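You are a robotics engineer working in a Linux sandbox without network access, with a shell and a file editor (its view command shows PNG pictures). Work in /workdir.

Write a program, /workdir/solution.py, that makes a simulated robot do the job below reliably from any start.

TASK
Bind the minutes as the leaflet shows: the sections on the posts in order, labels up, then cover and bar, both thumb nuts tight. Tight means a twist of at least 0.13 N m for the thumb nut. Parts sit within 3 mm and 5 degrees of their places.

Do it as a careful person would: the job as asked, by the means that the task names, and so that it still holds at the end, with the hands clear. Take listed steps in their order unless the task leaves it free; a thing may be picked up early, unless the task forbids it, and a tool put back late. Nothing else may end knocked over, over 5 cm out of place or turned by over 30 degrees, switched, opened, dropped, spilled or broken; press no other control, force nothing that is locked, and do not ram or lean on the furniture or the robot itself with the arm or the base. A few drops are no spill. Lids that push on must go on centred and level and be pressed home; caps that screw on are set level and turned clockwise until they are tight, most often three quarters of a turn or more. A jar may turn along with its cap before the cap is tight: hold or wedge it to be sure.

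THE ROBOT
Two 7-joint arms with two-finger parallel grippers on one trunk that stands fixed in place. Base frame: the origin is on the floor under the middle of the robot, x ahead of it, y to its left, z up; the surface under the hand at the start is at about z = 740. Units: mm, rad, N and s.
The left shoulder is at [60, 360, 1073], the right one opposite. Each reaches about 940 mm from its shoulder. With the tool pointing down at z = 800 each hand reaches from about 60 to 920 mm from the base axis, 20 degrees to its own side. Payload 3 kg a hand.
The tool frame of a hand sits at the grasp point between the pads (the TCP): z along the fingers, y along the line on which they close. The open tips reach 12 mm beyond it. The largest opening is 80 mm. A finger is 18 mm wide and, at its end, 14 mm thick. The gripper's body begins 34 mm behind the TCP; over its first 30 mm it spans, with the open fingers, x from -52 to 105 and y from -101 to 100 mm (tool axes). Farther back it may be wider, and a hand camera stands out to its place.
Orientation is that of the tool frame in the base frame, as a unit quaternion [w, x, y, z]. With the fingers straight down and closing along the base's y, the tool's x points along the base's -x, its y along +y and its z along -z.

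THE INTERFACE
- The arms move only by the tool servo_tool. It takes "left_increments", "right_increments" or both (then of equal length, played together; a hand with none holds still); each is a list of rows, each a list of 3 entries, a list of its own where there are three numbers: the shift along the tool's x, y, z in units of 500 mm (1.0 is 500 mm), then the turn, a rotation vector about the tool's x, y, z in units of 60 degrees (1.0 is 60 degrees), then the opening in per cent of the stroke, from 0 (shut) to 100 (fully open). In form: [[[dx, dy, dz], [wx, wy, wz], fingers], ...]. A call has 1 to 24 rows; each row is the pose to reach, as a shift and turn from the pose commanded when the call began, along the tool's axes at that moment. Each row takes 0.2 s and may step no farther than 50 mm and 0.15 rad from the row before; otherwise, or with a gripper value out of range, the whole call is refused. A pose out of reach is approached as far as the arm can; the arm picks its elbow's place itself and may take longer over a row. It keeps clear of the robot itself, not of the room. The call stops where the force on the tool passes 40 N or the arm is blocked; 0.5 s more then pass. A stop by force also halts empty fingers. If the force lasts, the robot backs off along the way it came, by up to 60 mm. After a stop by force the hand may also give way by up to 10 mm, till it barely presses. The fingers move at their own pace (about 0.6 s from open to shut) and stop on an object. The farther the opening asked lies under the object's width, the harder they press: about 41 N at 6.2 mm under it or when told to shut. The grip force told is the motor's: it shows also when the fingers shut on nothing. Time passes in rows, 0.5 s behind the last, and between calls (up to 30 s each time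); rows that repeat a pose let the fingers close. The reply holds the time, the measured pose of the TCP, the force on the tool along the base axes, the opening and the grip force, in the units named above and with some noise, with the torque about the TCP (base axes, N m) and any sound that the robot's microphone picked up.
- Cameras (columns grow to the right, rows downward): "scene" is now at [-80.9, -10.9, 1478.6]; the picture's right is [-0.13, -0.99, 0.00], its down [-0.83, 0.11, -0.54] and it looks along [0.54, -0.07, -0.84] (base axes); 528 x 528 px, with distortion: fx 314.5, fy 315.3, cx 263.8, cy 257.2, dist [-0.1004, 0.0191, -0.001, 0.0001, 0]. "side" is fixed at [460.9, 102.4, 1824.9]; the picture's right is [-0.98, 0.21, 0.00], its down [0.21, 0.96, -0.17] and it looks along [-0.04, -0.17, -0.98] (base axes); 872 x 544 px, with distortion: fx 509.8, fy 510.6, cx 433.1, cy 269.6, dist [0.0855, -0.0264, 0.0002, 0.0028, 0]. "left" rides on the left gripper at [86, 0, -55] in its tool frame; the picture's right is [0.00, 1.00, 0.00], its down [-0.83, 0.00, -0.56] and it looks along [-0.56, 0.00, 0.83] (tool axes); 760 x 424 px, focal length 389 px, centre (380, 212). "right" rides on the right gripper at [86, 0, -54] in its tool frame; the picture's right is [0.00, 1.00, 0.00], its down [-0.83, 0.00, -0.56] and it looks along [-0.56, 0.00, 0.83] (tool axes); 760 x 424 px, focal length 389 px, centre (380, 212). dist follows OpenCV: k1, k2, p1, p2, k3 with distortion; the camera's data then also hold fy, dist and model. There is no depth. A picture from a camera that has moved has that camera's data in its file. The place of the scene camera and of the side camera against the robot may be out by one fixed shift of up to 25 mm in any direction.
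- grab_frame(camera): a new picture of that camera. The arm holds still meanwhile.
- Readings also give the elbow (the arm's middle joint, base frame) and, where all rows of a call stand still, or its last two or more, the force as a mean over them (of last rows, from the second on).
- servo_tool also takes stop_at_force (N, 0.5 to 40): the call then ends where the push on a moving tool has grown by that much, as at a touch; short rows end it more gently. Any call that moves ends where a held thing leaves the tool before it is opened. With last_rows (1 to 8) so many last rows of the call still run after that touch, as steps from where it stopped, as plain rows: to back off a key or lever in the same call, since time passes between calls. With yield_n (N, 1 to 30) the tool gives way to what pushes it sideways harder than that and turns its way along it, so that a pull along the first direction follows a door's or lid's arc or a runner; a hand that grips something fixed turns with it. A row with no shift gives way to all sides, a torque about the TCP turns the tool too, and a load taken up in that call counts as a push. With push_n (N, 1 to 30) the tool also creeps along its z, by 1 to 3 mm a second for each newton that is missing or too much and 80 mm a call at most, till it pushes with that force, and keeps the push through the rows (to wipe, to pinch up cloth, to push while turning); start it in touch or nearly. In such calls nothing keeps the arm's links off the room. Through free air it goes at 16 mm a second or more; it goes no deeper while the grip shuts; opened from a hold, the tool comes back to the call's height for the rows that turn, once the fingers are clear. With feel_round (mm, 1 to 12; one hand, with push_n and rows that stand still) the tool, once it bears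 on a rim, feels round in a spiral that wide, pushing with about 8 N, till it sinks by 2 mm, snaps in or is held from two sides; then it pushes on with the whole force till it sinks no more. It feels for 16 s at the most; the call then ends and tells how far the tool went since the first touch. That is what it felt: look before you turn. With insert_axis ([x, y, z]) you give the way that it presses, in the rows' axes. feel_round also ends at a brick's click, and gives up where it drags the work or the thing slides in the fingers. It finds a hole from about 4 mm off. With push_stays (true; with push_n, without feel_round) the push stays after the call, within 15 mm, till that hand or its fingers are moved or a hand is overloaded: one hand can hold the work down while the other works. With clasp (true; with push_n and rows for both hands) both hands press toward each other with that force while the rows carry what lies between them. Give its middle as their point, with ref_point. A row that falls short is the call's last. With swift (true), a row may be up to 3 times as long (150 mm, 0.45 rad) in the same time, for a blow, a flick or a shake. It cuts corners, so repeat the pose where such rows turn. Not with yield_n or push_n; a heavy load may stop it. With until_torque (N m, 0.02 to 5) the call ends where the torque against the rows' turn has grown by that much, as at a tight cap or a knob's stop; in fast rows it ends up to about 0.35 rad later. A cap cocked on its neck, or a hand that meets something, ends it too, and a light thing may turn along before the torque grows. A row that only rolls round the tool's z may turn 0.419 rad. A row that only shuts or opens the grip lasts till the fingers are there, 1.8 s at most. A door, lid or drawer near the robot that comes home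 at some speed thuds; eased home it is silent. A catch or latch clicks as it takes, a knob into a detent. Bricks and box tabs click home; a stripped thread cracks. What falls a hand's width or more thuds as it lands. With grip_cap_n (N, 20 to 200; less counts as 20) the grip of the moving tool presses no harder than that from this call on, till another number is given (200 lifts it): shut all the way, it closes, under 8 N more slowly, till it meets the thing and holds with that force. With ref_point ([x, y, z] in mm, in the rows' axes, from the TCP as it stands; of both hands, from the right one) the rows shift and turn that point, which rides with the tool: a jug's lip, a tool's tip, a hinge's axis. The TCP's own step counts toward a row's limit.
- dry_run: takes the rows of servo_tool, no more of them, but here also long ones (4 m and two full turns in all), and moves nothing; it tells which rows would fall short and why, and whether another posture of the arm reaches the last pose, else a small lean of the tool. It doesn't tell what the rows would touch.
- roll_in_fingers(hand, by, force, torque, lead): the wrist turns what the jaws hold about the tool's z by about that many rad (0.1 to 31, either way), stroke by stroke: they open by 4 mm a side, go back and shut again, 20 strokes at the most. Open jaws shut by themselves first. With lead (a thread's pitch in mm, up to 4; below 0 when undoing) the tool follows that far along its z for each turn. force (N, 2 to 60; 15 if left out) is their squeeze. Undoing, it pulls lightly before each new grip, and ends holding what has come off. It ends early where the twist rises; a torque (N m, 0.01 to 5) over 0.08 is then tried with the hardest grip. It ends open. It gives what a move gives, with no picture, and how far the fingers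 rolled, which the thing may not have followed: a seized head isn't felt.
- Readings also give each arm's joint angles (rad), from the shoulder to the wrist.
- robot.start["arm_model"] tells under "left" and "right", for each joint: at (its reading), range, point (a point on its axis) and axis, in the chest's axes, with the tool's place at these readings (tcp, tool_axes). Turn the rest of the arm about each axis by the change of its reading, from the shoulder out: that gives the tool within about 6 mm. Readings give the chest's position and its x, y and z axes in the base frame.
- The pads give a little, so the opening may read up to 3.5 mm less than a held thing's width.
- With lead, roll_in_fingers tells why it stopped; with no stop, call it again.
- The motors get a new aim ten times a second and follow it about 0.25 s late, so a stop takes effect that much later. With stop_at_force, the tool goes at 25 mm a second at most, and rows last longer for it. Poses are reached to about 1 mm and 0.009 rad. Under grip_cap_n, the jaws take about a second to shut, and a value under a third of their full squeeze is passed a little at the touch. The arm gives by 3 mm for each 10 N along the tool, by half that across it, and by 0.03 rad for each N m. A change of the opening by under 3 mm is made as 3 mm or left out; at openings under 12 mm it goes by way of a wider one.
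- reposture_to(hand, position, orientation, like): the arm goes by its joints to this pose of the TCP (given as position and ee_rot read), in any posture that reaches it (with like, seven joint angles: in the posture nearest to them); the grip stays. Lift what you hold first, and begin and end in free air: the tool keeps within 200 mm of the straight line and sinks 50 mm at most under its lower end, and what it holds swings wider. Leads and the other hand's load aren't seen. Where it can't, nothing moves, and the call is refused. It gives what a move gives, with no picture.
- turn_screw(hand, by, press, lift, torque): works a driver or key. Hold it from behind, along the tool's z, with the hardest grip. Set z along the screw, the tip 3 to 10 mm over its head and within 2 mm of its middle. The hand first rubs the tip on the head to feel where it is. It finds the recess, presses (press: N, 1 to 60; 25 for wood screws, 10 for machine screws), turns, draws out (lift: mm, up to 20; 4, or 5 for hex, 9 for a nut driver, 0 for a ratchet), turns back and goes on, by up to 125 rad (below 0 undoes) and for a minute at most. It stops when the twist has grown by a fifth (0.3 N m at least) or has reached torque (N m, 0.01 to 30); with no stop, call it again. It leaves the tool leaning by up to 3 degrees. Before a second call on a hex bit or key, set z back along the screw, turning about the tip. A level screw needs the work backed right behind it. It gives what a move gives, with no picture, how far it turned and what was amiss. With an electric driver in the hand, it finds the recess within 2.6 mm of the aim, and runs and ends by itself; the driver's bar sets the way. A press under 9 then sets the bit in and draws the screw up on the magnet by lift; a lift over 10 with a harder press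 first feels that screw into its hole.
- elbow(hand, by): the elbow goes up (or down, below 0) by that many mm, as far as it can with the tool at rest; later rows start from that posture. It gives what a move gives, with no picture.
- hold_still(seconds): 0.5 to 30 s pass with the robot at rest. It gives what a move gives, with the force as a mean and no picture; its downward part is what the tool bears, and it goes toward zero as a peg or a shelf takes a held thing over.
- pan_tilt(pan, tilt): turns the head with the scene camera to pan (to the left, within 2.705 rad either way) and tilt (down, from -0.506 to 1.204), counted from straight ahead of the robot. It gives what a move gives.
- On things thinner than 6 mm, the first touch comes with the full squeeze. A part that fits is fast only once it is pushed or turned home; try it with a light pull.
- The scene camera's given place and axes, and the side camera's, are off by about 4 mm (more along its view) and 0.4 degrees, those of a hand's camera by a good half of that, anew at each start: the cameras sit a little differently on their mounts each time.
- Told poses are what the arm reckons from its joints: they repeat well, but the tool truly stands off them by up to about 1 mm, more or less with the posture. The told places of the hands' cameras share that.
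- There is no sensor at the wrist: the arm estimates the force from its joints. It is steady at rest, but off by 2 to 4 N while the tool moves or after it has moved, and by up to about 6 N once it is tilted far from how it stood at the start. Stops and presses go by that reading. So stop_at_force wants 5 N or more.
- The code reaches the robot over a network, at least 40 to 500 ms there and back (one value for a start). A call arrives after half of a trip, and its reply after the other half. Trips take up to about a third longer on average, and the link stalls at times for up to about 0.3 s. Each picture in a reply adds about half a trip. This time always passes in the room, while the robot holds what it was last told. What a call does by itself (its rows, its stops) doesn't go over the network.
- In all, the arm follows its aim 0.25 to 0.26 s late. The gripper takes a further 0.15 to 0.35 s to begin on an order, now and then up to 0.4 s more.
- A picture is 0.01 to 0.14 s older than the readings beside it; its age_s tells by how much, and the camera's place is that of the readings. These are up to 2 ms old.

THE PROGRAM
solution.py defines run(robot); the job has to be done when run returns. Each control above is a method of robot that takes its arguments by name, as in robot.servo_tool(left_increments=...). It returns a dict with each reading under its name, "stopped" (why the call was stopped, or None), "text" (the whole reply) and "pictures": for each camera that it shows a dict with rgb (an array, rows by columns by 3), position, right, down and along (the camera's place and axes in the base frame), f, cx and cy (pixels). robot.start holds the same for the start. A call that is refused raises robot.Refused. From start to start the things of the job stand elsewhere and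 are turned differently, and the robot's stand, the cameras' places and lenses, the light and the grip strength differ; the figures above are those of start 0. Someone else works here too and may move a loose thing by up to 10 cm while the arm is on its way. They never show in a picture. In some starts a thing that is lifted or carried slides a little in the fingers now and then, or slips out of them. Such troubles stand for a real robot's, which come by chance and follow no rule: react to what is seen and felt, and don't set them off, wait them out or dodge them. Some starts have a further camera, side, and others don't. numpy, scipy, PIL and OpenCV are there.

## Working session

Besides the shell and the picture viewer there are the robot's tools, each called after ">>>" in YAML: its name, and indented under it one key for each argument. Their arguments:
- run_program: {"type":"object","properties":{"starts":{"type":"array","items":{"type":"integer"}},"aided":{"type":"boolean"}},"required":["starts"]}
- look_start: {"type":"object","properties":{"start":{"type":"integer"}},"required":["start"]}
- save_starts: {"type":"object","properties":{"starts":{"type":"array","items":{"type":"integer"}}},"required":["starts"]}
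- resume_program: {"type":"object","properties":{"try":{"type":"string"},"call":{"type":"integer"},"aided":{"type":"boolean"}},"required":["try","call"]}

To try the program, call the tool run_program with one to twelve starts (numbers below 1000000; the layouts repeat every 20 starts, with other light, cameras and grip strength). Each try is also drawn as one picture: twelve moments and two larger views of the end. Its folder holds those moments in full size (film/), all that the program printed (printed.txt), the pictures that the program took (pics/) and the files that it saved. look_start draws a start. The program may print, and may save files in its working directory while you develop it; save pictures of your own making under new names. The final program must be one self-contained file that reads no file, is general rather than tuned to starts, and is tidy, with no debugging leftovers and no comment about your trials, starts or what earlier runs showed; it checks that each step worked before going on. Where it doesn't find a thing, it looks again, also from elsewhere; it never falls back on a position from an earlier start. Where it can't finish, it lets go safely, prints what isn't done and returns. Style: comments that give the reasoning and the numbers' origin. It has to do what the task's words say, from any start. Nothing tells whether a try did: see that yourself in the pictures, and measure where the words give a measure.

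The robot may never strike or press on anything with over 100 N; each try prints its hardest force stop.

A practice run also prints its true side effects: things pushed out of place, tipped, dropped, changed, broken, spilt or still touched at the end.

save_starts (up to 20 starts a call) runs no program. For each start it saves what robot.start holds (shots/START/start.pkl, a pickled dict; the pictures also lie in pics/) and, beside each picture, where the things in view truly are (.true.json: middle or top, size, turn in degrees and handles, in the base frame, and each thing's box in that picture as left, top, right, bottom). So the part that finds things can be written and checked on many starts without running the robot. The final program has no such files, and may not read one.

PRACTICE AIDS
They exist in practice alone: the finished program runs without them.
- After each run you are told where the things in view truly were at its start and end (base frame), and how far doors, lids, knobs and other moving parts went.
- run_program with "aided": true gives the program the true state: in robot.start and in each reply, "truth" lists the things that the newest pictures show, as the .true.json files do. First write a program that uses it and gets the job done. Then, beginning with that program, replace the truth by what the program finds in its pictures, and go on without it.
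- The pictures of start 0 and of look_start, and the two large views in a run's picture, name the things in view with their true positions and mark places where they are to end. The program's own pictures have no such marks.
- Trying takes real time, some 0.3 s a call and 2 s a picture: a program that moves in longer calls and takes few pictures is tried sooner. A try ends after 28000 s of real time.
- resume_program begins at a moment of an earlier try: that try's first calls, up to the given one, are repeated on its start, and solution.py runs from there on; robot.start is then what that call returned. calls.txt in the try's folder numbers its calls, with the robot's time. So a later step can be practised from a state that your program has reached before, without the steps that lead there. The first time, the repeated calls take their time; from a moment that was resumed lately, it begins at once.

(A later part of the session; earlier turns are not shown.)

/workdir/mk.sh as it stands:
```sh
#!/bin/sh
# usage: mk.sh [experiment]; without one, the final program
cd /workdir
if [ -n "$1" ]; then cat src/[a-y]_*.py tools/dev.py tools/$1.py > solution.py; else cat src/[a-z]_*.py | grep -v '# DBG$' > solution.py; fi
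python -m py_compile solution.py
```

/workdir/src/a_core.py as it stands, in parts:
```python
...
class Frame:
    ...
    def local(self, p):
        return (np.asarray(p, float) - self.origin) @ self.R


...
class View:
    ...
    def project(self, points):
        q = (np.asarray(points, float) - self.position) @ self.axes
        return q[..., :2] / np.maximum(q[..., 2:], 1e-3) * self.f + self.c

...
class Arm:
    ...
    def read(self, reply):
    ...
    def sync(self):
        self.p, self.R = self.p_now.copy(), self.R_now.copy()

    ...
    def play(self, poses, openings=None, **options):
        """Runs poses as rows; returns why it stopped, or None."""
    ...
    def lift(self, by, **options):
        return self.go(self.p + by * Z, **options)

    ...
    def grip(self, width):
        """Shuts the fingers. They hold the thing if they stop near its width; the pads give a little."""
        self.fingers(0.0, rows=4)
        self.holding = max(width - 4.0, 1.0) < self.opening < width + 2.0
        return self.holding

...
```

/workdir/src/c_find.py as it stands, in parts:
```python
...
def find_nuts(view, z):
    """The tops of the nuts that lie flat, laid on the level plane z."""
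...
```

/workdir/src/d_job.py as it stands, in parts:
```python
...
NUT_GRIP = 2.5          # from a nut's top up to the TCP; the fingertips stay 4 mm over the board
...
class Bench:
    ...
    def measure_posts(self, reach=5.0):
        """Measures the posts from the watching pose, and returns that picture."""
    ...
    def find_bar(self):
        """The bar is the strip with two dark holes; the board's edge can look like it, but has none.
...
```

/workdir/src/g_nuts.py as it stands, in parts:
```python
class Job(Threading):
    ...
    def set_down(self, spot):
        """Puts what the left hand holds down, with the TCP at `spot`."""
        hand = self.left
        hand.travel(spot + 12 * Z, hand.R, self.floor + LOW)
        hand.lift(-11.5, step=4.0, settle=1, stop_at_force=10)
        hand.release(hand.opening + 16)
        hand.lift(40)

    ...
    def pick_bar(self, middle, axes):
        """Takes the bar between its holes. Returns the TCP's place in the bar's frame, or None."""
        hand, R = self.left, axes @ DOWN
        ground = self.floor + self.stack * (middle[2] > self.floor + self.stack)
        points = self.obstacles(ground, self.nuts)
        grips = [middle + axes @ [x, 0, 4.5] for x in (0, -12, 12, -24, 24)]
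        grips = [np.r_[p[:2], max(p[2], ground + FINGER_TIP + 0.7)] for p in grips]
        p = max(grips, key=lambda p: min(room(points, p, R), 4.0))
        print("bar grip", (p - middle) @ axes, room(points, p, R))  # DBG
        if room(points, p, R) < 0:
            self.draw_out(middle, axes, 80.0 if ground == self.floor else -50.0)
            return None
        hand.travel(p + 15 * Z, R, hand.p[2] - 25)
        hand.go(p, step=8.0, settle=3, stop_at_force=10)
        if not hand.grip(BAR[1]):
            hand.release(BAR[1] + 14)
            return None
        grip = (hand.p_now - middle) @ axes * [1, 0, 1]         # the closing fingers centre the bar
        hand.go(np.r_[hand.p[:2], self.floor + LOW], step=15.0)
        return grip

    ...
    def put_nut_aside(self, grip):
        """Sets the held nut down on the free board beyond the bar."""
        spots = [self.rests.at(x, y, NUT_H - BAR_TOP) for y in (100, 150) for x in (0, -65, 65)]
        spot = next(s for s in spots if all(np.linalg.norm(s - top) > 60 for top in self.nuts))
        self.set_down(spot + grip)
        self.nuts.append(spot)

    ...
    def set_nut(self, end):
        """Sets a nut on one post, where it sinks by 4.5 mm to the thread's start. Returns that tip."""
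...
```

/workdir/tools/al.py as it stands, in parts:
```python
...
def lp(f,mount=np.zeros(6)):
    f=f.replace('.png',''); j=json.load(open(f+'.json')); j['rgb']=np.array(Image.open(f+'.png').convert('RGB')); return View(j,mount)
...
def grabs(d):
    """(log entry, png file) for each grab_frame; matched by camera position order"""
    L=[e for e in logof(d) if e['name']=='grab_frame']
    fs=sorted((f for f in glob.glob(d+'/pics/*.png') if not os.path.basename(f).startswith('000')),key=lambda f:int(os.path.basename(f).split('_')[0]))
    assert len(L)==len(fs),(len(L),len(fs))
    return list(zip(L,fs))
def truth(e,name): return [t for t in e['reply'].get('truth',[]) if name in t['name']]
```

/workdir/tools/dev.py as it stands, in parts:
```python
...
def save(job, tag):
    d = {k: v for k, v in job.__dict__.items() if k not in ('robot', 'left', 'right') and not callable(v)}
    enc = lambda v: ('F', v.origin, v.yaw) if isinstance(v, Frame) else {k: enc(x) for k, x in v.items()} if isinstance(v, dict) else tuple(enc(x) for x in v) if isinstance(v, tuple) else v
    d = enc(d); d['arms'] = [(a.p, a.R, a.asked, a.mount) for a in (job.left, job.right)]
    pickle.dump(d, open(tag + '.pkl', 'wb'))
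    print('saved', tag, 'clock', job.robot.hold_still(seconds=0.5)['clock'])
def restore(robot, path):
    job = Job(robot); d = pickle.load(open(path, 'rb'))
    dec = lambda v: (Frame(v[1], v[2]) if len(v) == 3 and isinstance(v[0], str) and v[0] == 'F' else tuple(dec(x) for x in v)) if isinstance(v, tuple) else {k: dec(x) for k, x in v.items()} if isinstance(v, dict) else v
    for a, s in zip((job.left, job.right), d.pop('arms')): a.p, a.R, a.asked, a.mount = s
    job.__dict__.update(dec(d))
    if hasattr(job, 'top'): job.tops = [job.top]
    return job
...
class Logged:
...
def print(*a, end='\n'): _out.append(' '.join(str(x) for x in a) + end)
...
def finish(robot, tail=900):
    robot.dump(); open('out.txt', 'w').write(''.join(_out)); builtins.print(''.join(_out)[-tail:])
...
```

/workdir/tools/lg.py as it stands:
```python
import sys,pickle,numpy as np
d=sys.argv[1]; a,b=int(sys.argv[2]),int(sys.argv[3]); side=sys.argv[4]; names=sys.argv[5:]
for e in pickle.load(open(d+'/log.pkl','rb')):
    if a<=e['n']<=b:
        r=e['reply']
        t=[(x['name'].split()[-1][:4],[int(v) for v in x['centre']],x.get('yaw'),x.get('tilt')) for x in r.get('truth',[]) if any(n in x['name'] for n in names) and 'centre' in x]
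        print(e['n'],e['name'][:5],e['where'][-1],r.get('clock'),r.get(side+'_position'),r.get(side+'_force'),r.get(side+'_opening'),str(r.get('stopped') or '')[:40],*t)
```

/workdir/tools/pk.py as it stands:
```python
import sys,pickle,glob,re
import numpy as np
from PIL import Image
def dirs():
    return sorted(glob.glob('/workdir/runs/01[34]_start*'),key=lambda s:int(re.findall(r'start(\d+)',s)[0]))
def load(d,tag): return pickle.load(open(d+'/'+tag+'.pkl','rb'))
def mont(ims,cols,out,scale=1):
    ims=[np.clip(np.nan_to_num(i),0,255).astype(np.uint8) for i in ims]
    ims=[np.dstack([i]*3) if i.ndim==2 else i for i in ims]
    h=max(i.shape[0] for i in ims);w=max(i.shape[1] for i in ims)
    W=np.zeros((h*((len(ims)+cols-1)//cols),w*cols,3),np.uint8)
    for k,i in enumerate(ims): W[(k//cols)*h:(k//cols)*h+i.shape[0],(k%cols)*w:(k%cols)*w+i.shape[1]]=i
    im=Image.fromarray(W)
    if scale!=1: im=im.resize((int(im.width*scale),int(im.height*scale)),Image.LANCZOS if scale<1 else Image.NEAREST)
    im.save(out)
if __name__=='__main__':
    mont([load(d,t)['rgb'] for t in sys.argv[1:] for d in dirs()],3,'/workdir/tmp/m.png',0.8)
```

```bash
cd /workdir && grep -v '^posts\|^pair\|^level\|^strip\|^sunk' runs/067_start315/out.txt | cut -c1-130
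```

```text
bar grip [0.  0.  4.5] 18.51902841909748
DROPPED
bar grip [-24.   -0.    8.7] -10.683666740864275
bar grip [-12.    0.    8.7] 3.085654924779206
!! 38 play2 stopped in row 1 (left hand): the force on the tool passed its limit at 40 N (the readings []
bar grip [0.  0.  8.7] 3.20064551310454
bar grip [0.   0.   8.72] 26.50443742478778
bar grip [0.  0.  4.5] 18.51902841909748
DROPPED
bar grip [0.  0.  8.7] -10.891012732506416
!! 88 play2 stopped in row 3 (left hand): the force on the tool passed its limit at 40 N (the readings []
bar grip [0.  0.  8.7] -9.359796183071765
bar grip [24.  -0.   8.7] -9.548859078847393
bar grip [0.  0.  8.7] 9.247178458036508
bar grip [0.   0.   8.72] 26.501020160175855
bar grip [0.  0.  4.5] 18.519028419097477
bar grip [0.   0.   8.72] 26.500616258112856
!! 157 play2 stopped in row 4 (left hand): the force on the tool changed by as much as was asked; the c []
bar grip [0.  0.  4.5] 18.51902841909748
DROPPED
bar grip [12.  -0.   8.7] 2.5011704545283706
bar grip [0.   0.   8.72] 26.50030333660422
bar grip [0.  0.  4.5] 18.51902841909748
DROPPED
bar grip [0.  0.  4.5] 13.097223872474977
bar grip [0.   0.   8.72] 26.500849826949704
!! 233 play2 stopped in row 4 (left hand): the force on the tool changed by as much as was asked; the c []
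bar grip [0.  0.  4.5] 18.51902841909748
DROPPED
sloped [[-37.9  58.2 -47.3]
 [ 25.8  69.1 -41.3]] 65.0
bar grip [-24.    0.    8.7] 2.0519801029959623
bar grip [0.   0.   8.72] 26.501500359147535
bar grip [0.  0.  4.5] 18.51902841909748
DROPPED
bar grip [0.   0.   8.72] 26.50054851947712
!! 302 play2 stopped in row 4 (left hand): the force on the tool changed by as much as was asked; the c []
bar grip [0.  0.  4.5] 18.519028419097477
DROPPED
bar grip [24.   0.   8.7] -9.642857510618283
bar grip [0.  0.  8.7] 5.6405273339405895
bar grip [0.   0.   8.72] 26.50032517128676
!! 352 play2 stopped in row 4 (left hand): the force on the tool changed by as much as was asked; the c []
```

```bash
cd /workdir && python tools/lg.py runs/067_start315 35 40 left bar;  python tools/lg.py runs/067_start315 85 90 left bar; python tools/lg.py runs/067_start315 96 102 left bar; grep -B6 -A8 sloped runs/067_start315/out.txt
```

```text
35 grab_ look_close None None None None  ('bar', [622, 198, 751], 90.0, 180)
36 servo play2 450.1 [609.7, 198.7, 776.7] [0.4, 0.4, -0.6] 34.2  ('bar', [622, 198, 751], 90.0, 180)
37 servo play2 452.1 [609.6, 198.9, 761.8] [-0.1, 0.7, 3.0] 34.2  ('bar', [622, 198, 751], 90.0, 180)
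38 servo play2 453.2 [609.4, 198.6, 762.0] [-0.3, 0.4, -0.3] 28.0 stopped in row 1 (left hand): the force  ('bar', [622, 199, 751], 90.0, 180)
39 servo play2 454.6 [609.5, 198.6, 762.0] [-0.5, 0.3, -0.4] 34.2  ('bar', [622, 199, 751], 90.0, 180)
40 servo play2 458.1 [592.2, 283.5, 1092.6] [1.0, 0.1, -1.5] 80.1  ('bar', [622, 199, 751], 90.0, 180)
85 grab_ look_close None None None None  ('bar', [623, 164, 753], -86.0, 8)
86 servo play2 545.9 [623.9, 168.1, 772.8] [0.1, 0.1, 0.2] 79.8  ('bar', [623, 164, 753], -86.0, 8)
87 servo play2 547.7 [624.5, 168.0, 768.1] [-4.0, 1.9, 11.1] 80.1  ('bar', [623, 163, 753], -87.0, 8)
88 servo play2 548.9 [624.0, 172.4, 765.9] [0.0, -0.1, 0.4] 79.5 stopped in row 3 (left hand): the force  ('bar', [623, 165, 751], -87.0, 0)
89 servo play2 550.1 [623.7, 172.7, 836.0] [0.5, 0.2, -1.2] 79.8  ('bar', [623, 165, 751], -87.0, 0)
90 servo play2 554.8 [592.7, 282.8, 1093.1] [0.3, -0.8, -0.7] 79.8  ('bar', [623, 165, 751], -87.0, 0)
96 servo play2 566.2 [643.9, 168.1, 802.9] [-0.5, -0.1, -0.7] 33.6  ('bar', [623, 165, 751], -87.0, 0)
97 grab_ look_close None None None None  ('bar', [623, 165, 751], -87.0, 0)
98 servo play2 570.5 [622.8, 169.0, 773.5] [-0.4, -0.6, -0.5] 80.1  ('bar', [623, 165, 751], -87.0, 0)
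99 servo play2 572.3 [622.4, 169.2, 765.5] [-1.9, -0.4, 5.0] 80.1  ('bar', [623, 165, 751], -87.0, 0)
100 servo play2 575.1 [620.7, 217.5, 762.7] [-0.3, -1.4, -0.2] 80.1  ('bar', [622, 187, 751], -89.0, 0)
101 servo play2 576.3 [620.8, 216.8, 832.4] [0.0, 0.9, -1.0] 80.1  ('bar', [622, 187, 751], -89.0, 0)
102 servo play2 581.2 [592.6, 282.9, 1092.6] [0.2, -1.3, -0.3] 80.1  ('bar', [622, 187, 751], -89.0, 0)
posts [ 0.3  0.3 -0.4] -0.05 [0.78, 0.76]
strip [620.61 200.57 765.3 ] -1.0332334936635663 [0.75 0.73]
level 3.1000920010395703
posts [-0.2 -0.3  0. ] 0.04 [0.78, 0.78]
pair [ 0.1 -0.2  0. ] 80.0 [0.65, 0.72]
pair [ 0.2 -2.1  0. ] 85.5 [0.26, 0.15]
sloped [[-37.9  58.2 -47.3]
 [ 25.8  69.1 -41.3]] 65.0
strip [558.47 210.45 765.3 ] -1.229481116978808 [0.79 0.78]
level 3.389080473555282
posts [-0.2  0.1 -0.2] -0.04 [0.78, 0.79]
pair [ 0.1 -0.2  0. ] 79.8 [0.68, 0.72]
pair [-0.4  0.2  0. ] 79.9 [0.52, 0.66]
bar grip [-24.    0.    8.7] 2.0519801029959623
sunk [ 0.44 -0.26 -5.28] [-0.6 -2.1  0.1]
```

```bash
cd /workdir && sed -i 's/ground + FINGER_TIP + 0.7/ground + FINGER_TIP + 1.2/' src/g_nuts.py && python - <<'EOF'
p='/workdir/src/g_nuts.py'; s=open(p).read()
s=s.replace("""        hand = self.left
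        for attempt in range(6):
            if attempt:
                self.find_bar()""","""        hand = self.left
        for attempt in range(10):
            if attempt:
                self.find_bar()""")
open(p,'w').write(s)
EOF
cat > tools/x15.py <<'EOF'
def run(robot):
    robot = Logged(robot); job = restore(robot, f'/workdir/runs/{RUN}/end.pkl'); job.nut_on = [False, False]
    for a in (job.left, job.right): a.read(robot.start); a.sync(); a.asked = a.opening
    job.measure_posts(); job.find_nuts()
    hand = job.left; play = hand.play; st = dict(s=None); lines = []
    def tb():
        t = [x for x in robot.log[-1]['reply'].get('truth', []) if 'nut' in x['name']]
        return [((job.posts.local(x['centre']).round() + [0, 0, 50]).astype(int).tolist(), x.get('tilt')) for x in t]
    def play2(poses, openings=None, **o):
        if st['s'] is not None and hand.holding:
            for n, (p, R) in enumerate(poses):
                if job.posts.local(p)[1] < st['s']:
                    st['s'] = None
                    m = min(len(poses), n + 4); hand.holding = False
                    play(poses[:m], [0.] * n + [40.] * (m - n)); robot.hold_still(seconds=2)
                    save(job, f'drop_{robot.n + 1}')
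                    lines.append(f'\n@{robot.n} from {job.posts.local(p).round()} {tb()}')
                    raise Dropped
        return play(poses, openings, **o)
    hand.play = play2
    steps0 = hand.steps
    hand.steps = lambda way, step, turn: steps0(way, min(step, st['v']) if hand.holding and st['s'] else step, turn)
    try:
        for k, s in enumerate(SLIST):
            st['s'] = s; st['v'] = 40 - k % 3 * 8
            tip = job.set_nut(k % 2); lines.append(f'set {robot.n}')
            job.nut_on = [False, False]
            hand.grip(24); hand.lift(40); job.put_nut_aside(NUT_GRIP * Z); job.nuts = job.nuts[::-1]
    except Exception as e:
        lines.append(f'FAILED {robot.n} ' + traceback.format_exc()[-250:])
    finish(robot, 1); builtins.print(' '.join(lines))
SLIST = [200, 150, 110, 70, 45, 30, 15, 5, 170, 130]
RUN = '061_start315'
EOF
./mk.sh x15 && echo BUILT
```

```text
BUILT
```

>>> resume_program:
  try: "061_start315"
  call: 222
  aided: true

```text
start 315: the program ran to its end; ended at 775 s after 204 calls; force stops 0; side effects: none; picture: runs/068_start315/film.png
truly, at the start (base frame, mm): orange section middle [608.0, -168.0, 829.0], turned 44.0 degrees; purple section middle [608.0, -285.0, 829.0], turned 43.0 degrees; blue section middle [608.0, -90.0, 829.0], turned 42.0 degrees; green section middle [608.0, -207.0, 829.0], turned 42.0 degrees; yellow section middle [608.0, -129.0, 829.0], turned 41.0 degrees; red section middle [608.0, -246.0, 829.0], turned 40.0 degrees; binder cover middle [608.0, -324.0, 825.0], turned -55.0 degrees; clamp bar middle [618.0, 260.0, 763.0], turned -90.0 degrees; thumb nut middle [605.0, 342.0, 756.0], turned 69.0 degrees; thumb nut middle [525.0, 402.0, 756.0],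 turned 100.0 degrees; binder back middle [623.0, 70.0, 774.0], turned -90.0 degrees; binder leaflet middle [906.0, 130.0, 873.0], turned -89.0 degrees; binding board middle [588.0, 50.0, 764.0], turned -90.0 degrees; white lead middle [694.0, -540.0, 743.0]; white plug middle [785.0, -504.0, 747.0], turned -90.0 degrees
truly, at the end (base frame, mm): orange section middle [626.0, 94.0, 755.0], turned -90.0 degrees; purple section middle [626.0, 94.0, 760.0], turned -90.0 degrees; blue section middle [627.0, 94.0, 765.0], turned -90.0 degrees; green section middle [627.0, 93.0, 770.0], turned -90.0 degrees; yellow section middle [626.0, 94.0, 775.0], turned -90.0 degrees; red section middle [626.0, 94.0, 780.0], turned -90.0 degrees; binder cover middle [626.0, 100.0, 784.0], turned -91.0 degrees; clamp bar middle [627.0, 162.0, 788.0], turned -91.0 degrees; thumb nut middle [629.0, 306.0, 757.0], turned -2.0 degrees; thumb nut middle [525.0, 402.0, 756.0], turned 100.0 degrees; binder back middle [627.0, 100.0, 774.0], turned -90.0 degrees; binding board middle [588.0, 50.0, 764.0], turned -90.0 degrees; binder leaflet middle [906.0, 130.0, 873.0], turned -89.0 degrees



@14 from [-17. 174.  50.] [([-17, 165, 7], 0), ([-97, 268, 7], 0)] set 31 
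@47 from [ 22. 142.  50.] [([24, 129, 7], 0), ([-92, 269, 7], 0)] set 71 
@87 from [-4. 89. 50.] [([-6, 69, 7], 0), ([-70, 267, 7], 0)] set 114 
@148 from [40. 66. 50.] [([23, 130, 7], 0), ([-90, 245, 7], 0)] set 165 
@181 from [-17.  29.  50.] [([-18, 50, 7], 180), ([-93, 245, 7], 0)] set 201 FAILED 204 poses[-1:] * settle, **options)
           ~~~~~~~~~^^^^^^^^^^^^^^^^^^^^^^^^^^^^^^^^^^^^^^^^
  File "solution.py", line 1653, in play2
    return play(poses, openings, **o)
  File "solution.py", line 178, in play
    raise Dropped
<run_path>.Dropped
```

```bash
cd /workdir && grep -v '^sunk' runs/068_start315/out.txt | cut -c1-130 | sed -n 20,75p; python tools/lg.py runs/068_start315 112 150 left nut back | cut -c1-220
```

```text
nut grip 22.4 [0.35 0.   2.5 ] 39.7
tip [-0.28  0.11  0.  ] 0.61
nut [1.66 2.04 0.  ] 0.6
nut grip 22.4 [-0.11 -0.    3.2 ] 39.9
saved drop_87 clock 557.5
DROPPED
posts [  2.1  -4.9 -12. ] -1.22 [0.27, 0.32]
posts [9.8 5.7 0. ] -0.51 [0.73, 0.56]
nut [64.31 -7.97  0.  ] 0.73
posts [ 0.5 -0.2  0.3] -0.14 [0.71, 0.61]
nut [-1.01 -0.15  0.  ] 0.75
nut grip 22.4 [ 0.   -0.41  4.  ] 40.4
tip [-0.4   0.54  0.  ] 0.62
!! 113 play2 stopped in row 2 (left hand): it sank and bears again, or is held from two sides; the comm []
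felt [ 0.3   0.33 -5.  ] first touch: [-0.6, 1.2, -3.2]
chest position: [-0.0, -0.1, 1073.0]
chest axes: [[1.0, 0.0, 0.0001], [0.0, 1.0, 0.0001], [-0.0001, -0.0001, 1.0]]
head pan, tilt: [-0.03, 0.97]
stopped in row 2 (left hand): it sank and bears again, or is held from two sides; the commanded pose is now the measured one
!! 118 play2 stopped in row 4 (left hand): the force on the tool changed by as much as was asked; the c []
nut [0.16 3.33 0.  ] 0.6
nut grip 22.4 [-0.11 -0.    2.4 ] 40.1
!! 127 play2 stopped in row 5 (left hand): the held thing left the tool; the commanded pose is now the  []
DROPPED
posts [-2.2 -5.4 -9.2] -6.09 [0.15, 0.23]
posts [-0.7 14.4  4.2] 1.45 [0.26, 0.47]
posts [-0.4  0.6  0.3] 0.65 [0.69, 0.63]
nut [-0.18 -0.12  0.  ] 0.61
nut grip 22.4 [-0.53 -0.    2.5 ] 40.6
!! 146 play2 None ['heard: thud']
saved drop_148 clock 674.7
DROPPED
posts [ 0.  -0.   0.7] -0.75 [0.64, 0.58]
nut [-0.57 -0.48  0.  ] 0.62
nut grip 22.4 [0.01 0.   2.5 ] 40.2
tip [-0.34  0.96  0.  ] 0.56
nut [0.47 1.39 0.  ] 0.6
nut grip 22.4 [-0.42 -0.    1.7 ] 39.8
saved drop_181 clock 730.6
DROPPED
posts [ 5.1  4.9 -1.6] 3.5 [0.69, 0.36]
posts [ 6.3  5.4 -0.2] 0.03 [0.71, 0.64]
nut [-0.06  1.46  0.  ] 0.51
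nut grip 22.1 [-0.    0.27  2.6 ] 40.4
tip [-0.05  0.25  0.  ] 0.61
!! 200 play2 stopped in row 2 (left hand): it sank and bears again, or is held from two sides; the comm []
felt [ 0.54  2.97 -9.1 ]  went since the first touch: [0.3, 3.1, -8.9]
chest position: [0.1, -0.0, 1073.0]
chest axes: [[1.0, 0.0, 0.0], [0.0, 1.0, 0.0], [0.0, 0.0, 1.0]]
head pan, tilt: [-0.03, 0.97]
stopped in row 2 (left hand): it sank and bears again, or is held from two sides; the commanded pose is now the measured one
!! 204 play2 stopped in row 6 (left hand): the held thing left the tool; the commanded pose is now the  ['heard: thud']
112 servo play2 602.6 [579.8, 141.8, 815.6] [-0.6, 1.8, 4.6] 22.4  ('nut', [579, 141, 805], 74.0, 0) ('nut', [525, 402, 756], 100.0, 0) ('back', [621, 81, 774], -88.0, 0)
113 servo play2 610.5 [579.3, 143.1, 812.3] [-3.6, -2.7, -0.8] 22.4 stopped in row 2 (left hand): it sank an ('nut', [579, 142, 801], 74.0, 0) ('nut', [525, 402, 756], 100.0, 0) ('back', [621, 82, 774], -88.0, 0)
114 servo play2 612.3 [580.5, 144.3, 812.5] [-0.7, -1.0, -1.4] 37.5  ('nut', [579, 142, 801], 74.0, 0) ('nut', [525, 402, 756], 100.0, 0) ('back', [621, 82, 774], -88.0, 0)
115 servo play2 614.2 [580.1, 144.1, 812.6] [-2.2, -1.3, -1.4] 22.4  ('nut', [580, 143, 801], 74.0, 0) ('nut', [525, 402, 756], 100.0, 0) ('back', [621, 82, 774], -88.0, 0)
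116 servo play2 615.2 [580.7, 144.2, 853.3] [0.8, -0.4, -0.7] 22.4  ('nut', [580, 143, 842], 73.0, 12) ('nut', [525, 402, 756], 100.0, 0) ('back', [620, 96, 774], -90.0, 0)
117 servo play2 617.6 [618.0, 361.4, 778.3] [-0.6, -0.5, -0.5] 22.4  ('nut', [618, 361, 767], 73.0, 12) ('nut', [525, 402, 756], 100.0, 0) ('back', [620, 96, 774], -90.0, 0)
118 servo play2 619.2 [617.2, 362.4, 768.6] [0.0, 0.2, 0.6] 22.4 stopped in row 4 (left hand): the force  ('nut', [617, 361, 757], 73.0, 12) ('nut', [525, 402, 756], 100.0, 0) ('back', [620, 96, 774], -90.0, 0)
119 servo play2 620.9 [617.2, 362.4, 768.6] [0.1, 0.0, 0.4] 38.6  ('nut', [617, 363, 756], 73.0, 0) ('nut', [525, 402, 756], 100.0, 0) ('back', [620, 96, 774], -90.0, 0)
120 servo play2 621.8 [618.2, 362.1, 808.7] [-0.2, 0.4, -1.3] 38.6  ('nut', [617, 363, 756], 73.0, 0) ('nut', [525, 402, 756], 100.0, 0) ('back', [620, 96, 774], -90.0, 0)
121 dry_r reaches None None None None  ('nut', [617, 363, 756], 73.0, 0) ('nut', [525, 402, 756], 100.0, 0) ('back', [620, 96, 774], -90.0, 0)
122 servo play2 626.5 [636.9, 360.5, 813.7] [0.4, 0.5, -0.9] 38.6  ('nut', [617, 363, 756], 73.0, 0) ('nut', [525, 402, 756], 100.0, 0) ('back', [620, 96, 774], -90.0, 0)
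123 grab_ look_close None None None None  ('nut', [617, 363, 756], 73.0, 0) ('nut', [525, 402, 756], 100.0, 0) ('back', [620, 96, 774], -90.0, 0)
124 servo play2 628.0 [617.1, 363.6, 783.7] [0.9, -0.7, -0.5] 38.6  ('nut', [617, 363, 756], 73.0, 0) ('nut', [525, 402, 756], 100.0, 0) ('back', [620, 96, 774], -90.0, 0)
125 servo play2 630.1 [616.7, 363.7, 765.6] [-0.1, 0.0, -0.1] 38.6  ('nut', [617, 363, 756], 73.0, 0) ('nut', [525, 402, 756], 100.0, 0) ('back', [620, 96, 774], -90.0, 0)
126 servo play2 632.0 [616.7, 363.8, 765.7] [-0.4, 0.7, -0.2] 22.4  ('nut', [617, 363, 756], 74.0, 0) ('nut', [525, 402, 756], 100.0, 0) ('back', [620, 96, 774], -90.0, 0)
127 servo play2 634.0 [617.1, 363.3, 839.6] [0.4, 0.1, -1.9] 0.0 stopped in row 5 (left hand): the held t ('nut', [618, 355, 757], 43.0, 6) ('nut', [525, 402, 756], 100.0, 0) ('back', [620, 96, 774], -90.0, 0)
128 servo play2 638.4 [618.3, 167.7, 891.2] [0.4, 0.3, -0.8] 0.0  ('nut', [618, 355, 756], 43.0, 0) ('nut', [525, 402, 756], 100.0, 0) ('back', [620, 96, 774], -90.0, 0)
129 grab_ look_from None None None None  ('nut', [618, 355, 756], 43.0, 0) ('nut', [525, 402, 756], 100.0, 0) ('back', [620, 96, 774], -90.0, 0)
130 servo play2 640.8 [620.6, 120.0, 891.1] [-0.1, 0.2, -0.6] 0.0  ('nut', [618, 355, 756], 43.0, 0) ('nut', [525, 402, 756], 100.0, 0) ('back', [620, 96, 774], -90.0, 0)
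131 grab_ look_from None None None None  ('nut', [618, 355, 756], 43.0, 0) ('nut', [525, 402, 756], 100.0, 0) ('back', [620, 96, 774], -90.0, 0)
132 servo park 642.7 [620.6, 120.0, 891.1] [-0.2, 0.1, -0.5] 0.0  ('nut', [618, 355, 756], 43.0, 0) ('nut', [525, 402, 756], 100.0, 0) ('back', [620, 96, 774], -90.0, 0)
133 servo play2 647.6 [580.7, 84.2, 1145.6] [0.1, -0.2, -0.6] 0.0  ('nut', [618, 355, 756], 43.0, 0) ('nut', [525, 402, 756], 100.0, 0) ('back', [620, 96, 774], -90.0, 0)
134 grab_ look_from None None None None  ('nut', [618, 355, 756], 43.0, 0) ('nut', [525, 402, 756], 100.0, 0) ('back', [620, 96, 774], -90.0, 0)
135 servo play2 652.1 [619.9, 181.8, 891.7] [0.6, -0.6, -0.8] 0.0  ('nut', [618, 355, 756], 43.0, 0) ('nut', [525, 402, 756], 100.0, 0) ('back', [620, 96, 774], -90.0, 0)
136 grab_ look_from None None None None  ('nut', [618, 355, 756], 43.0, 0) ('nut', [525, 402, 756], 100.0, 0) ('back', [620, 96, 774], -90.0, 0)
137 servo play2 657.5 [592.3, 283.2, 1092.9] [0.9, -0.5, -0.7] 79.5  ('nut', [618, 355, 756], 43.0, 0) ('nut', [525, 402, 756], 100.0, 0) ('back', [620, 96, 774], -90.0, 0)
138 grab_ look_from None None None None  ('nut', [618, 355, 756], 43.0, 0) ('nut', [525, 402, 756], 100.0, 0) ('back', [620, 96, 774], -90.0, 0)
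139 dry_r reaches None None None None  ('nut', [618, 355, 756], 43.0, 0) ('nut', [525, 402, 756], 100.0, 0) ('back', [620, 96, 774], -90.0, 0)
140 servo play2 661.1 [636.9, 356.6, 812.7] [0.1, 0.7, 0.6] 39.5  ('nut', [618, 355, 756], 43.0, 0) ('nut', [525, 402, 756], 100.0, 0) ('back', [620, 96, 774], -90.0, 0)
141 grab_ look_close None None None None  ('nut', [618, 355, 756], 43.0, 0) ('nut', [525, 402, 756], 100.0, 0) ('back', [620, 96, 774], -90.0, 0)
142 servo play2 662.6 [616.7, 356.9, 782.7] [0.3, 0.0, -0.9] 39.5  ('nut', [618, 355, 756], 43.0, 0) ('nut', [525, 402, 756], 100.0, 0) ('back', [620, 96, 774], -90.0, 0)
143 servo play2 664.7 [616.8, 356.4, 765.6] [-0.7, 0.2, -0.2] 39.5  ('nut', [618, 355, 756], 43.0, 0) ('nut', [525, 402, 756], 100.0, 0) ('back', [620, 96, 774], -90.0, 0)
144 servo play2 666.6 [616.7, 356.5, 765.8] [-0.8, 0.8, 0.1] 22.4  ('nut', [617, 356, 756], 44.0, 0) ('nut', [525, 402, 756], 100.0, 0) ('back', [620, 96, 774], -90.0, 0)
145 servo play2 668.4 [617.1, 356.6, 838.5] [0.4, 0.1, -1.4] 22.4  ('nut', [618, 356, 829], 44.0, 0) ('nut', [525, 402, 756], 100.0, 0) ('back', [620, 96, 774], -90.0, 0)
146 servo play2 670.7 [679.6, 159.6, 848.9] [0.8, 1.1, -0.8] 39.8  ('nut', [640, 289, 756], 45.0, 0) ('nut', [525, 402, 756], 100.0, 0) ('back', [620, 96, 774], -90.0, 0)
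147 hold_ play2 673.4 [679.7, 159.8, 848.8] [0.8, 1.2, -0.8] 39.8  ('nut', [640, 289, 756], 45.0, 0) ('nut', [525, 402, 756], 100.0, 0) ('back', [620, 96, 774], -90.0, 0)
148 hold_ save 674.7 [679.7, 159.8, 848.8] [0.8, 1.0, -1.0] 39.8  ('nut', [640, 289, 756], 45.0, 0) ('nut', [525, 402, 756], 100.0, 0) ('back', [620, 96, 774], -90.0, 0)
149 servo play2 679.2 [619.5, 182.5, 891.4] [1.4, -0.7, -1.5] 39.8  ('nut', [640, 289, 756], 45.0, 0) ('nut', [525, 402, 756], 100.0, 0) ('back', [620, 96, 774], -90.0, 0)
150 grab_ look_from None None None None  ('nut', [640, 289, 756], 45.0, 0) ('nut', [525, 402, 756], 100.0, 0) ('back', [620, 96, 774], -90.0, 0)
```

```bash
cd /workdir && python tools/lg.py runs/068_start315 186 204 left nut back | cut -c1-220; grep sunk runs/068_start315/out.txt; ls runs/068_start315/pics/*.png | tail -4
```

```text
186 servo play2 742.9 [592.2, 283.2, 1093.0] [0.2, -0.4, -1.1] 79.5  ('nut', [602, 208, 756], -46.0, 180) ('nut', [525, 402, 756], 100.0, 0) ('back', [626, 101, 774], -90.0, 0)
187 grab_ look_from None None None None  ('nut', [602, 208, 756], -46.0, 180) ('nut', [525, 402, 756], 100.0, 0) ('back', [626, 101, 774], -90.0, 0)
188 dry_r reaches None None None None  ('nut', [602, 208, 756], -46.0, 180) ('nut', [525, 402, 756], 100.0, 0) ('back', [626, 101, 774], -90.0, 0)
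189 servo play2 747.7 [601.9, 190.3, 813.1] [-0.1, -0.1, -1.3] 39.5  ('nut', [602, 208, 756], -46.0, 180) ('nut', [525, 402, 756], 100.0, 0) ('back', [626, 101, 774], -90.0, 0)
190 grab_ look_close None None None None  ('nut', [602, 208, 756], -46.0, 180) ('nut', [525, 402, 756], 100.0, 0) ('back', [626, 101, 774], -90.0, 0)
191 servo play2 749.3 [601.4, 212.2, 782.9] [1.4, -0.2, -1.9] 39.5  ('nut', [602, 208, 756], -46.0, 180) ('nut', [525, 402, 756], 100.0, 0) ('back', [626, 101, 774], -90.0, 0)
192 servo play2 751.4 [601.3, 211.6, 766.0] [0.7, -0.2, 0.4] 39.5  ('nut', [602, 208, 756], -46.0, 180) ('nut', [525, 402, 756], 100.0, 0) ('back', [626, 101, 774], -90.0, 0)
193 servo play2 753.3 [601.3, 211.7, 765.9] [0.8, 0.0, 0.3] 22.1  ('nut', [601, 208, 756], -46.0, 180) ('nut', [525, 402, 756], 100.0, 0) ('back', [626, 101, 774], -90.0, 0)
194 servo play2 755.0 [601.9, 211.2, 838.8] [0.5, -0.4, -0.8] 22.1  ('nut', [602, 208, 829], -46.0, 180) ('nut', [525, 402, 756], 100.0, 0) ('back', [626, 101, 774], -90.0, 0)
195 servo play2 757.2 [586.2, 143.5, 849.1] [0.4, 2.0, -1.1] 22.1  ('nut', [586, 140, 839], -46.0, 180) ('nut', [525, 402, 756], 100.0, 0) ('back', [626, 101, 774], -90.0, 0)
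196 grab_ look_close None None None None  ('nut', [586, 140, 839], -46.0, 180) ('nut', [525, 402, 756], 100.0, 0) ('back', [626, 101, 774], -90.0, 0)
197 servo play2 758.5 [585.7, 163.8, 827.0] [1.1, -0.8, -1.2] 22.1  ('nut', [586, 160, 817], -46.0, 180) ('nut', [525, 402, 756], 100.0, 0) ('back', [626, 101, 774], -90.0, 0)
198 servo play2 760.1 [586.3, 164.5, 818.7] [0.2, 0.4, -1.0] 22.1  ('nut', [586, 161, 809], -46.0, 180) ('nut', [525, 402, 756], 100.0, 0) ('back', [626, 101, 774], -90.0, 0)
199 servo play2 762.6 [586.6, 163.9, 815.7] [-1.7, 2.0, 9.0] 22.1  ('nut', [586, 160, 806], -46.0, 180) ('nut', [525, 402, 756], 100.0, 0) ('back', [626, 100, 774], -90.0, 0)
200 servo play2 768.2 [586.9, 166.8, 806.8] [-0.4, -0.8, 0.2] 22.1 stopped in row 2 (left hand): it sank an ('nut', [587, 163, 797], -46.0, 180) ('nut', [525, 402, 756], 100.0, 0) ('back', [627, 100, 774], -90.0, 0)
201 servo play2 769.9 [586.9, 166.8, 806.8] [-0.5, -0.5, -0.6] 38.1  ('nut', [587, 163, 797], -46.0, 180) ('nut', [525, 402, 756], 100.0, 0) ('back', [627, 100, 774], -90.0, 0)
202 servo play2 772.0 [586.9, 166.8, 806.8] [-0.3, -0.5, -0.5] 22.1  ('nut', [587, 163, 797], -46.0, 180) ('nut', [525, 402, 756], 100.0, 0) ('back', [627, 100, 774], -90.0, 0)
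203 servo play2 772.9 [586.7, 167.5, 846.6] [-0.1, -0.2, -1.8] 22.1  ('nut', [586, 164, 837], -46.0, 180) ('nut', [525, 402, 756], 100.0, 0) ('back', [627, 100, 774], -90.0, 0)
204 servo play2 774.7 [616.8, 359.2, 835.6] [0.1, 0.4, -1.8] 0.0 stopped in row 6 (left hand): the held t ('nut', [630, 307, 757], -5.0, 12) ('nut', [525, 402, 756], 100.0, 0) ('back', [627, 100, 774], -90.0, 0)
sunk [ 0.11 -0.77 -3.88] [ 2.9 -2.1 -0.2]
sunk [-0.8  -0.13 -2.2 ] [-1.8 -0.1  7.1]
sunk [ 0.8  -0.97 -1.7 ] [-0.6  1.8  4.6]
sunk [ 0.   -0.16 -4.8 ] [ 0.1 -3.4  0. ]
sunk [ 0.24  0.07 -0.2 ] [-1.7  2.   9. ]
runs/068_start315/pics/459_left.png
runs/068_start315/pics/461_left.png
runs/068_start315/pics/464_left.png
runs/068_start315/pics/471_left.png
```

```bash
cd /workdir && python - <<'EOF'
import sys; sys.path.insert(0,'tools')
from al import *
G=grabs('runs/068_start315')
ims=[]
for e,f in G:
    if e['n'] in (141,187,190,196):
        v=lp(f); t=truth(e,'nut')[0]['centre']
        u,w=np.round(v.project(np.array(t))).astype(int)
        h=70 if e['n']!=187 else 28
        im=np.pad(v.rgb,((80,80),(80,80),(0,0)))[w+80-h:w+80+h,u+80-h:u+80+h]
        ims.append(cv2.resize(im,(420,420),interpolation=cv2.INTER_CUBIC)); print(e['n'],f,truth(e,'nut')[0])
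cv2.imwrite('tmp/m.png',np.clip(255*(np.clip(np.hstack(ims),0,255)/255)**.7,0,255).astype(np.uint8)[...,::-1])
EOF
```

```text
Traceback (most recent call last):
  File "<stdin>", line 3, in <module>
  File "/workdir/tools/al.py", line 23, in grabs
    assert len(L)==len(fs),(len(L),len(fs))
           ^^^^^^^^^^^^^^^
AssertionError: (41, 42)
```

View /workdir/tmp/m.png

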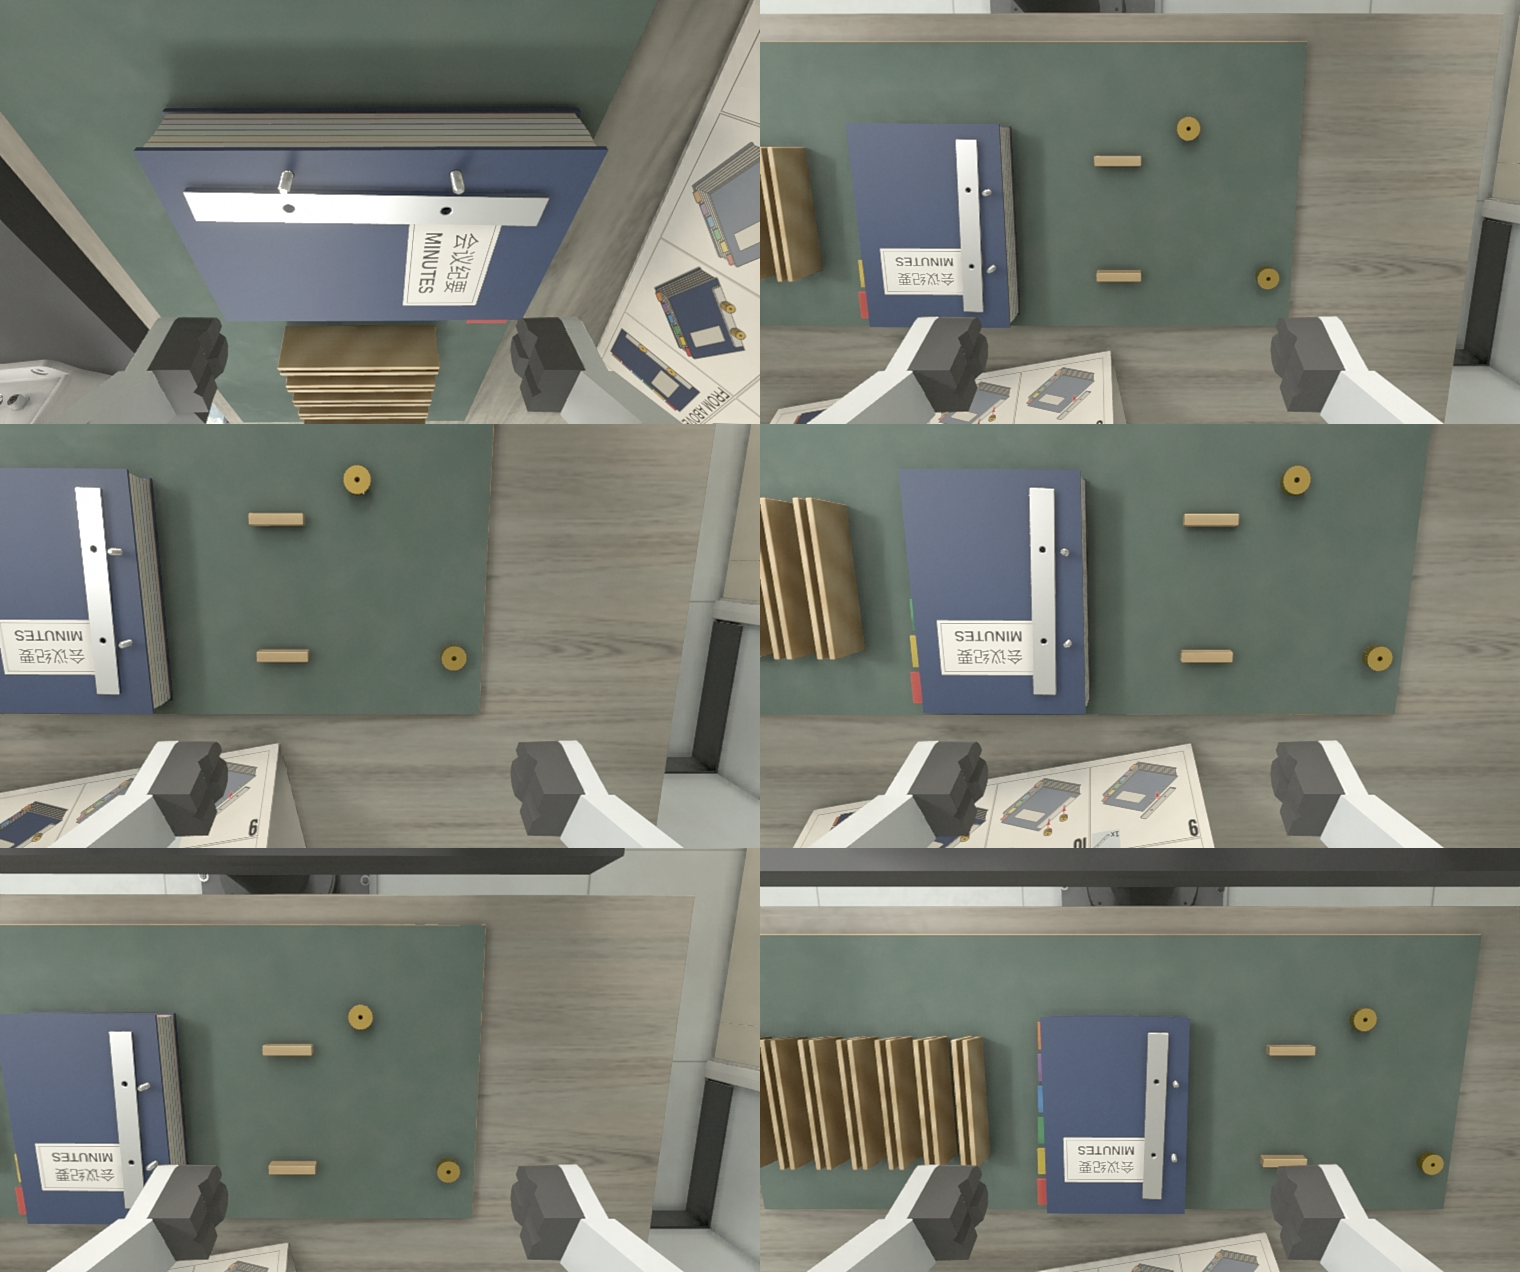

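```bash
cd /workdir && sed -i 's/    assert len(L)==len(fs),(len(L),len(fs))/    fs=fs[len(fs)-len(L):]/' tools/al.py && python - <<'EOF'
import sys; sys.path.insert(0,'tools')
from al import *
G=grabs('runs/068_start315')
ims=[]
for e,f in G:
    if e['n'] in (141,187,190,196):
        v=lp(f); t=truth(e,'nut')[0]['centre']
        u,w=np.round(v.project(np.array(t))).astype(int)
        h=70 if e['n']!=187 else 28
        im=np.pad(v.rgb,((180,180),(180,180),(0,0)))[w+180-h:w+180+h,u+180-h:u+180+h]
        ims.append(cv2.resize(im,(380,380),interpolation=cv2.INTER_CUBIC)); print(e['n'],f,truth(e,'nut')[0])
cv2.imwrite('tmp/m.png',np.clip(255*(np.clip(np.hstack(ims),0,255)/255)**.7,0,255).astype(np.uint8)[...,::-1])
EOF
```

```text
141 runs/068_start315/pics/413_left.png {'name': 'thumb nut', 'centre': [618.0, 355.0, 756.0], 'size': [24.0, 24.0, 14.0], 'yaw': 43.0, 'tilt': 0, 'foot_top_z': [749.0, 763.0]}
187 runs/068_start315/pics/461_left.png {'name': 'thumb nut', 'centre': [602.0, 208.0, 756.0], 'size': [24.0, 24.0, 14.0], 'yaw': -46.0, 'tilt': 180, 'foot_top_z': [749.0, 763.0]}
190 runs/068_start315/pics/464_left.png {'name': 'thumb nut', 'centre': [602.0, 208.0, 756.0], 'size': [24.0, 24.0, 14.0], 'yaw': -46.0, 'tilt': 180, 'foot_top_z': [749.0, 763.0]}
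196 runs/068_start315/pics/471_left.png {'name': 'thumb nut', 'centre': [586.0, 140.0, 839.0], 'size': [24.0, 24.0, 14.0], 'yaw': -46.0, 'tilt': 180, 'foot_top_z': [832.0, 846.0]}
```

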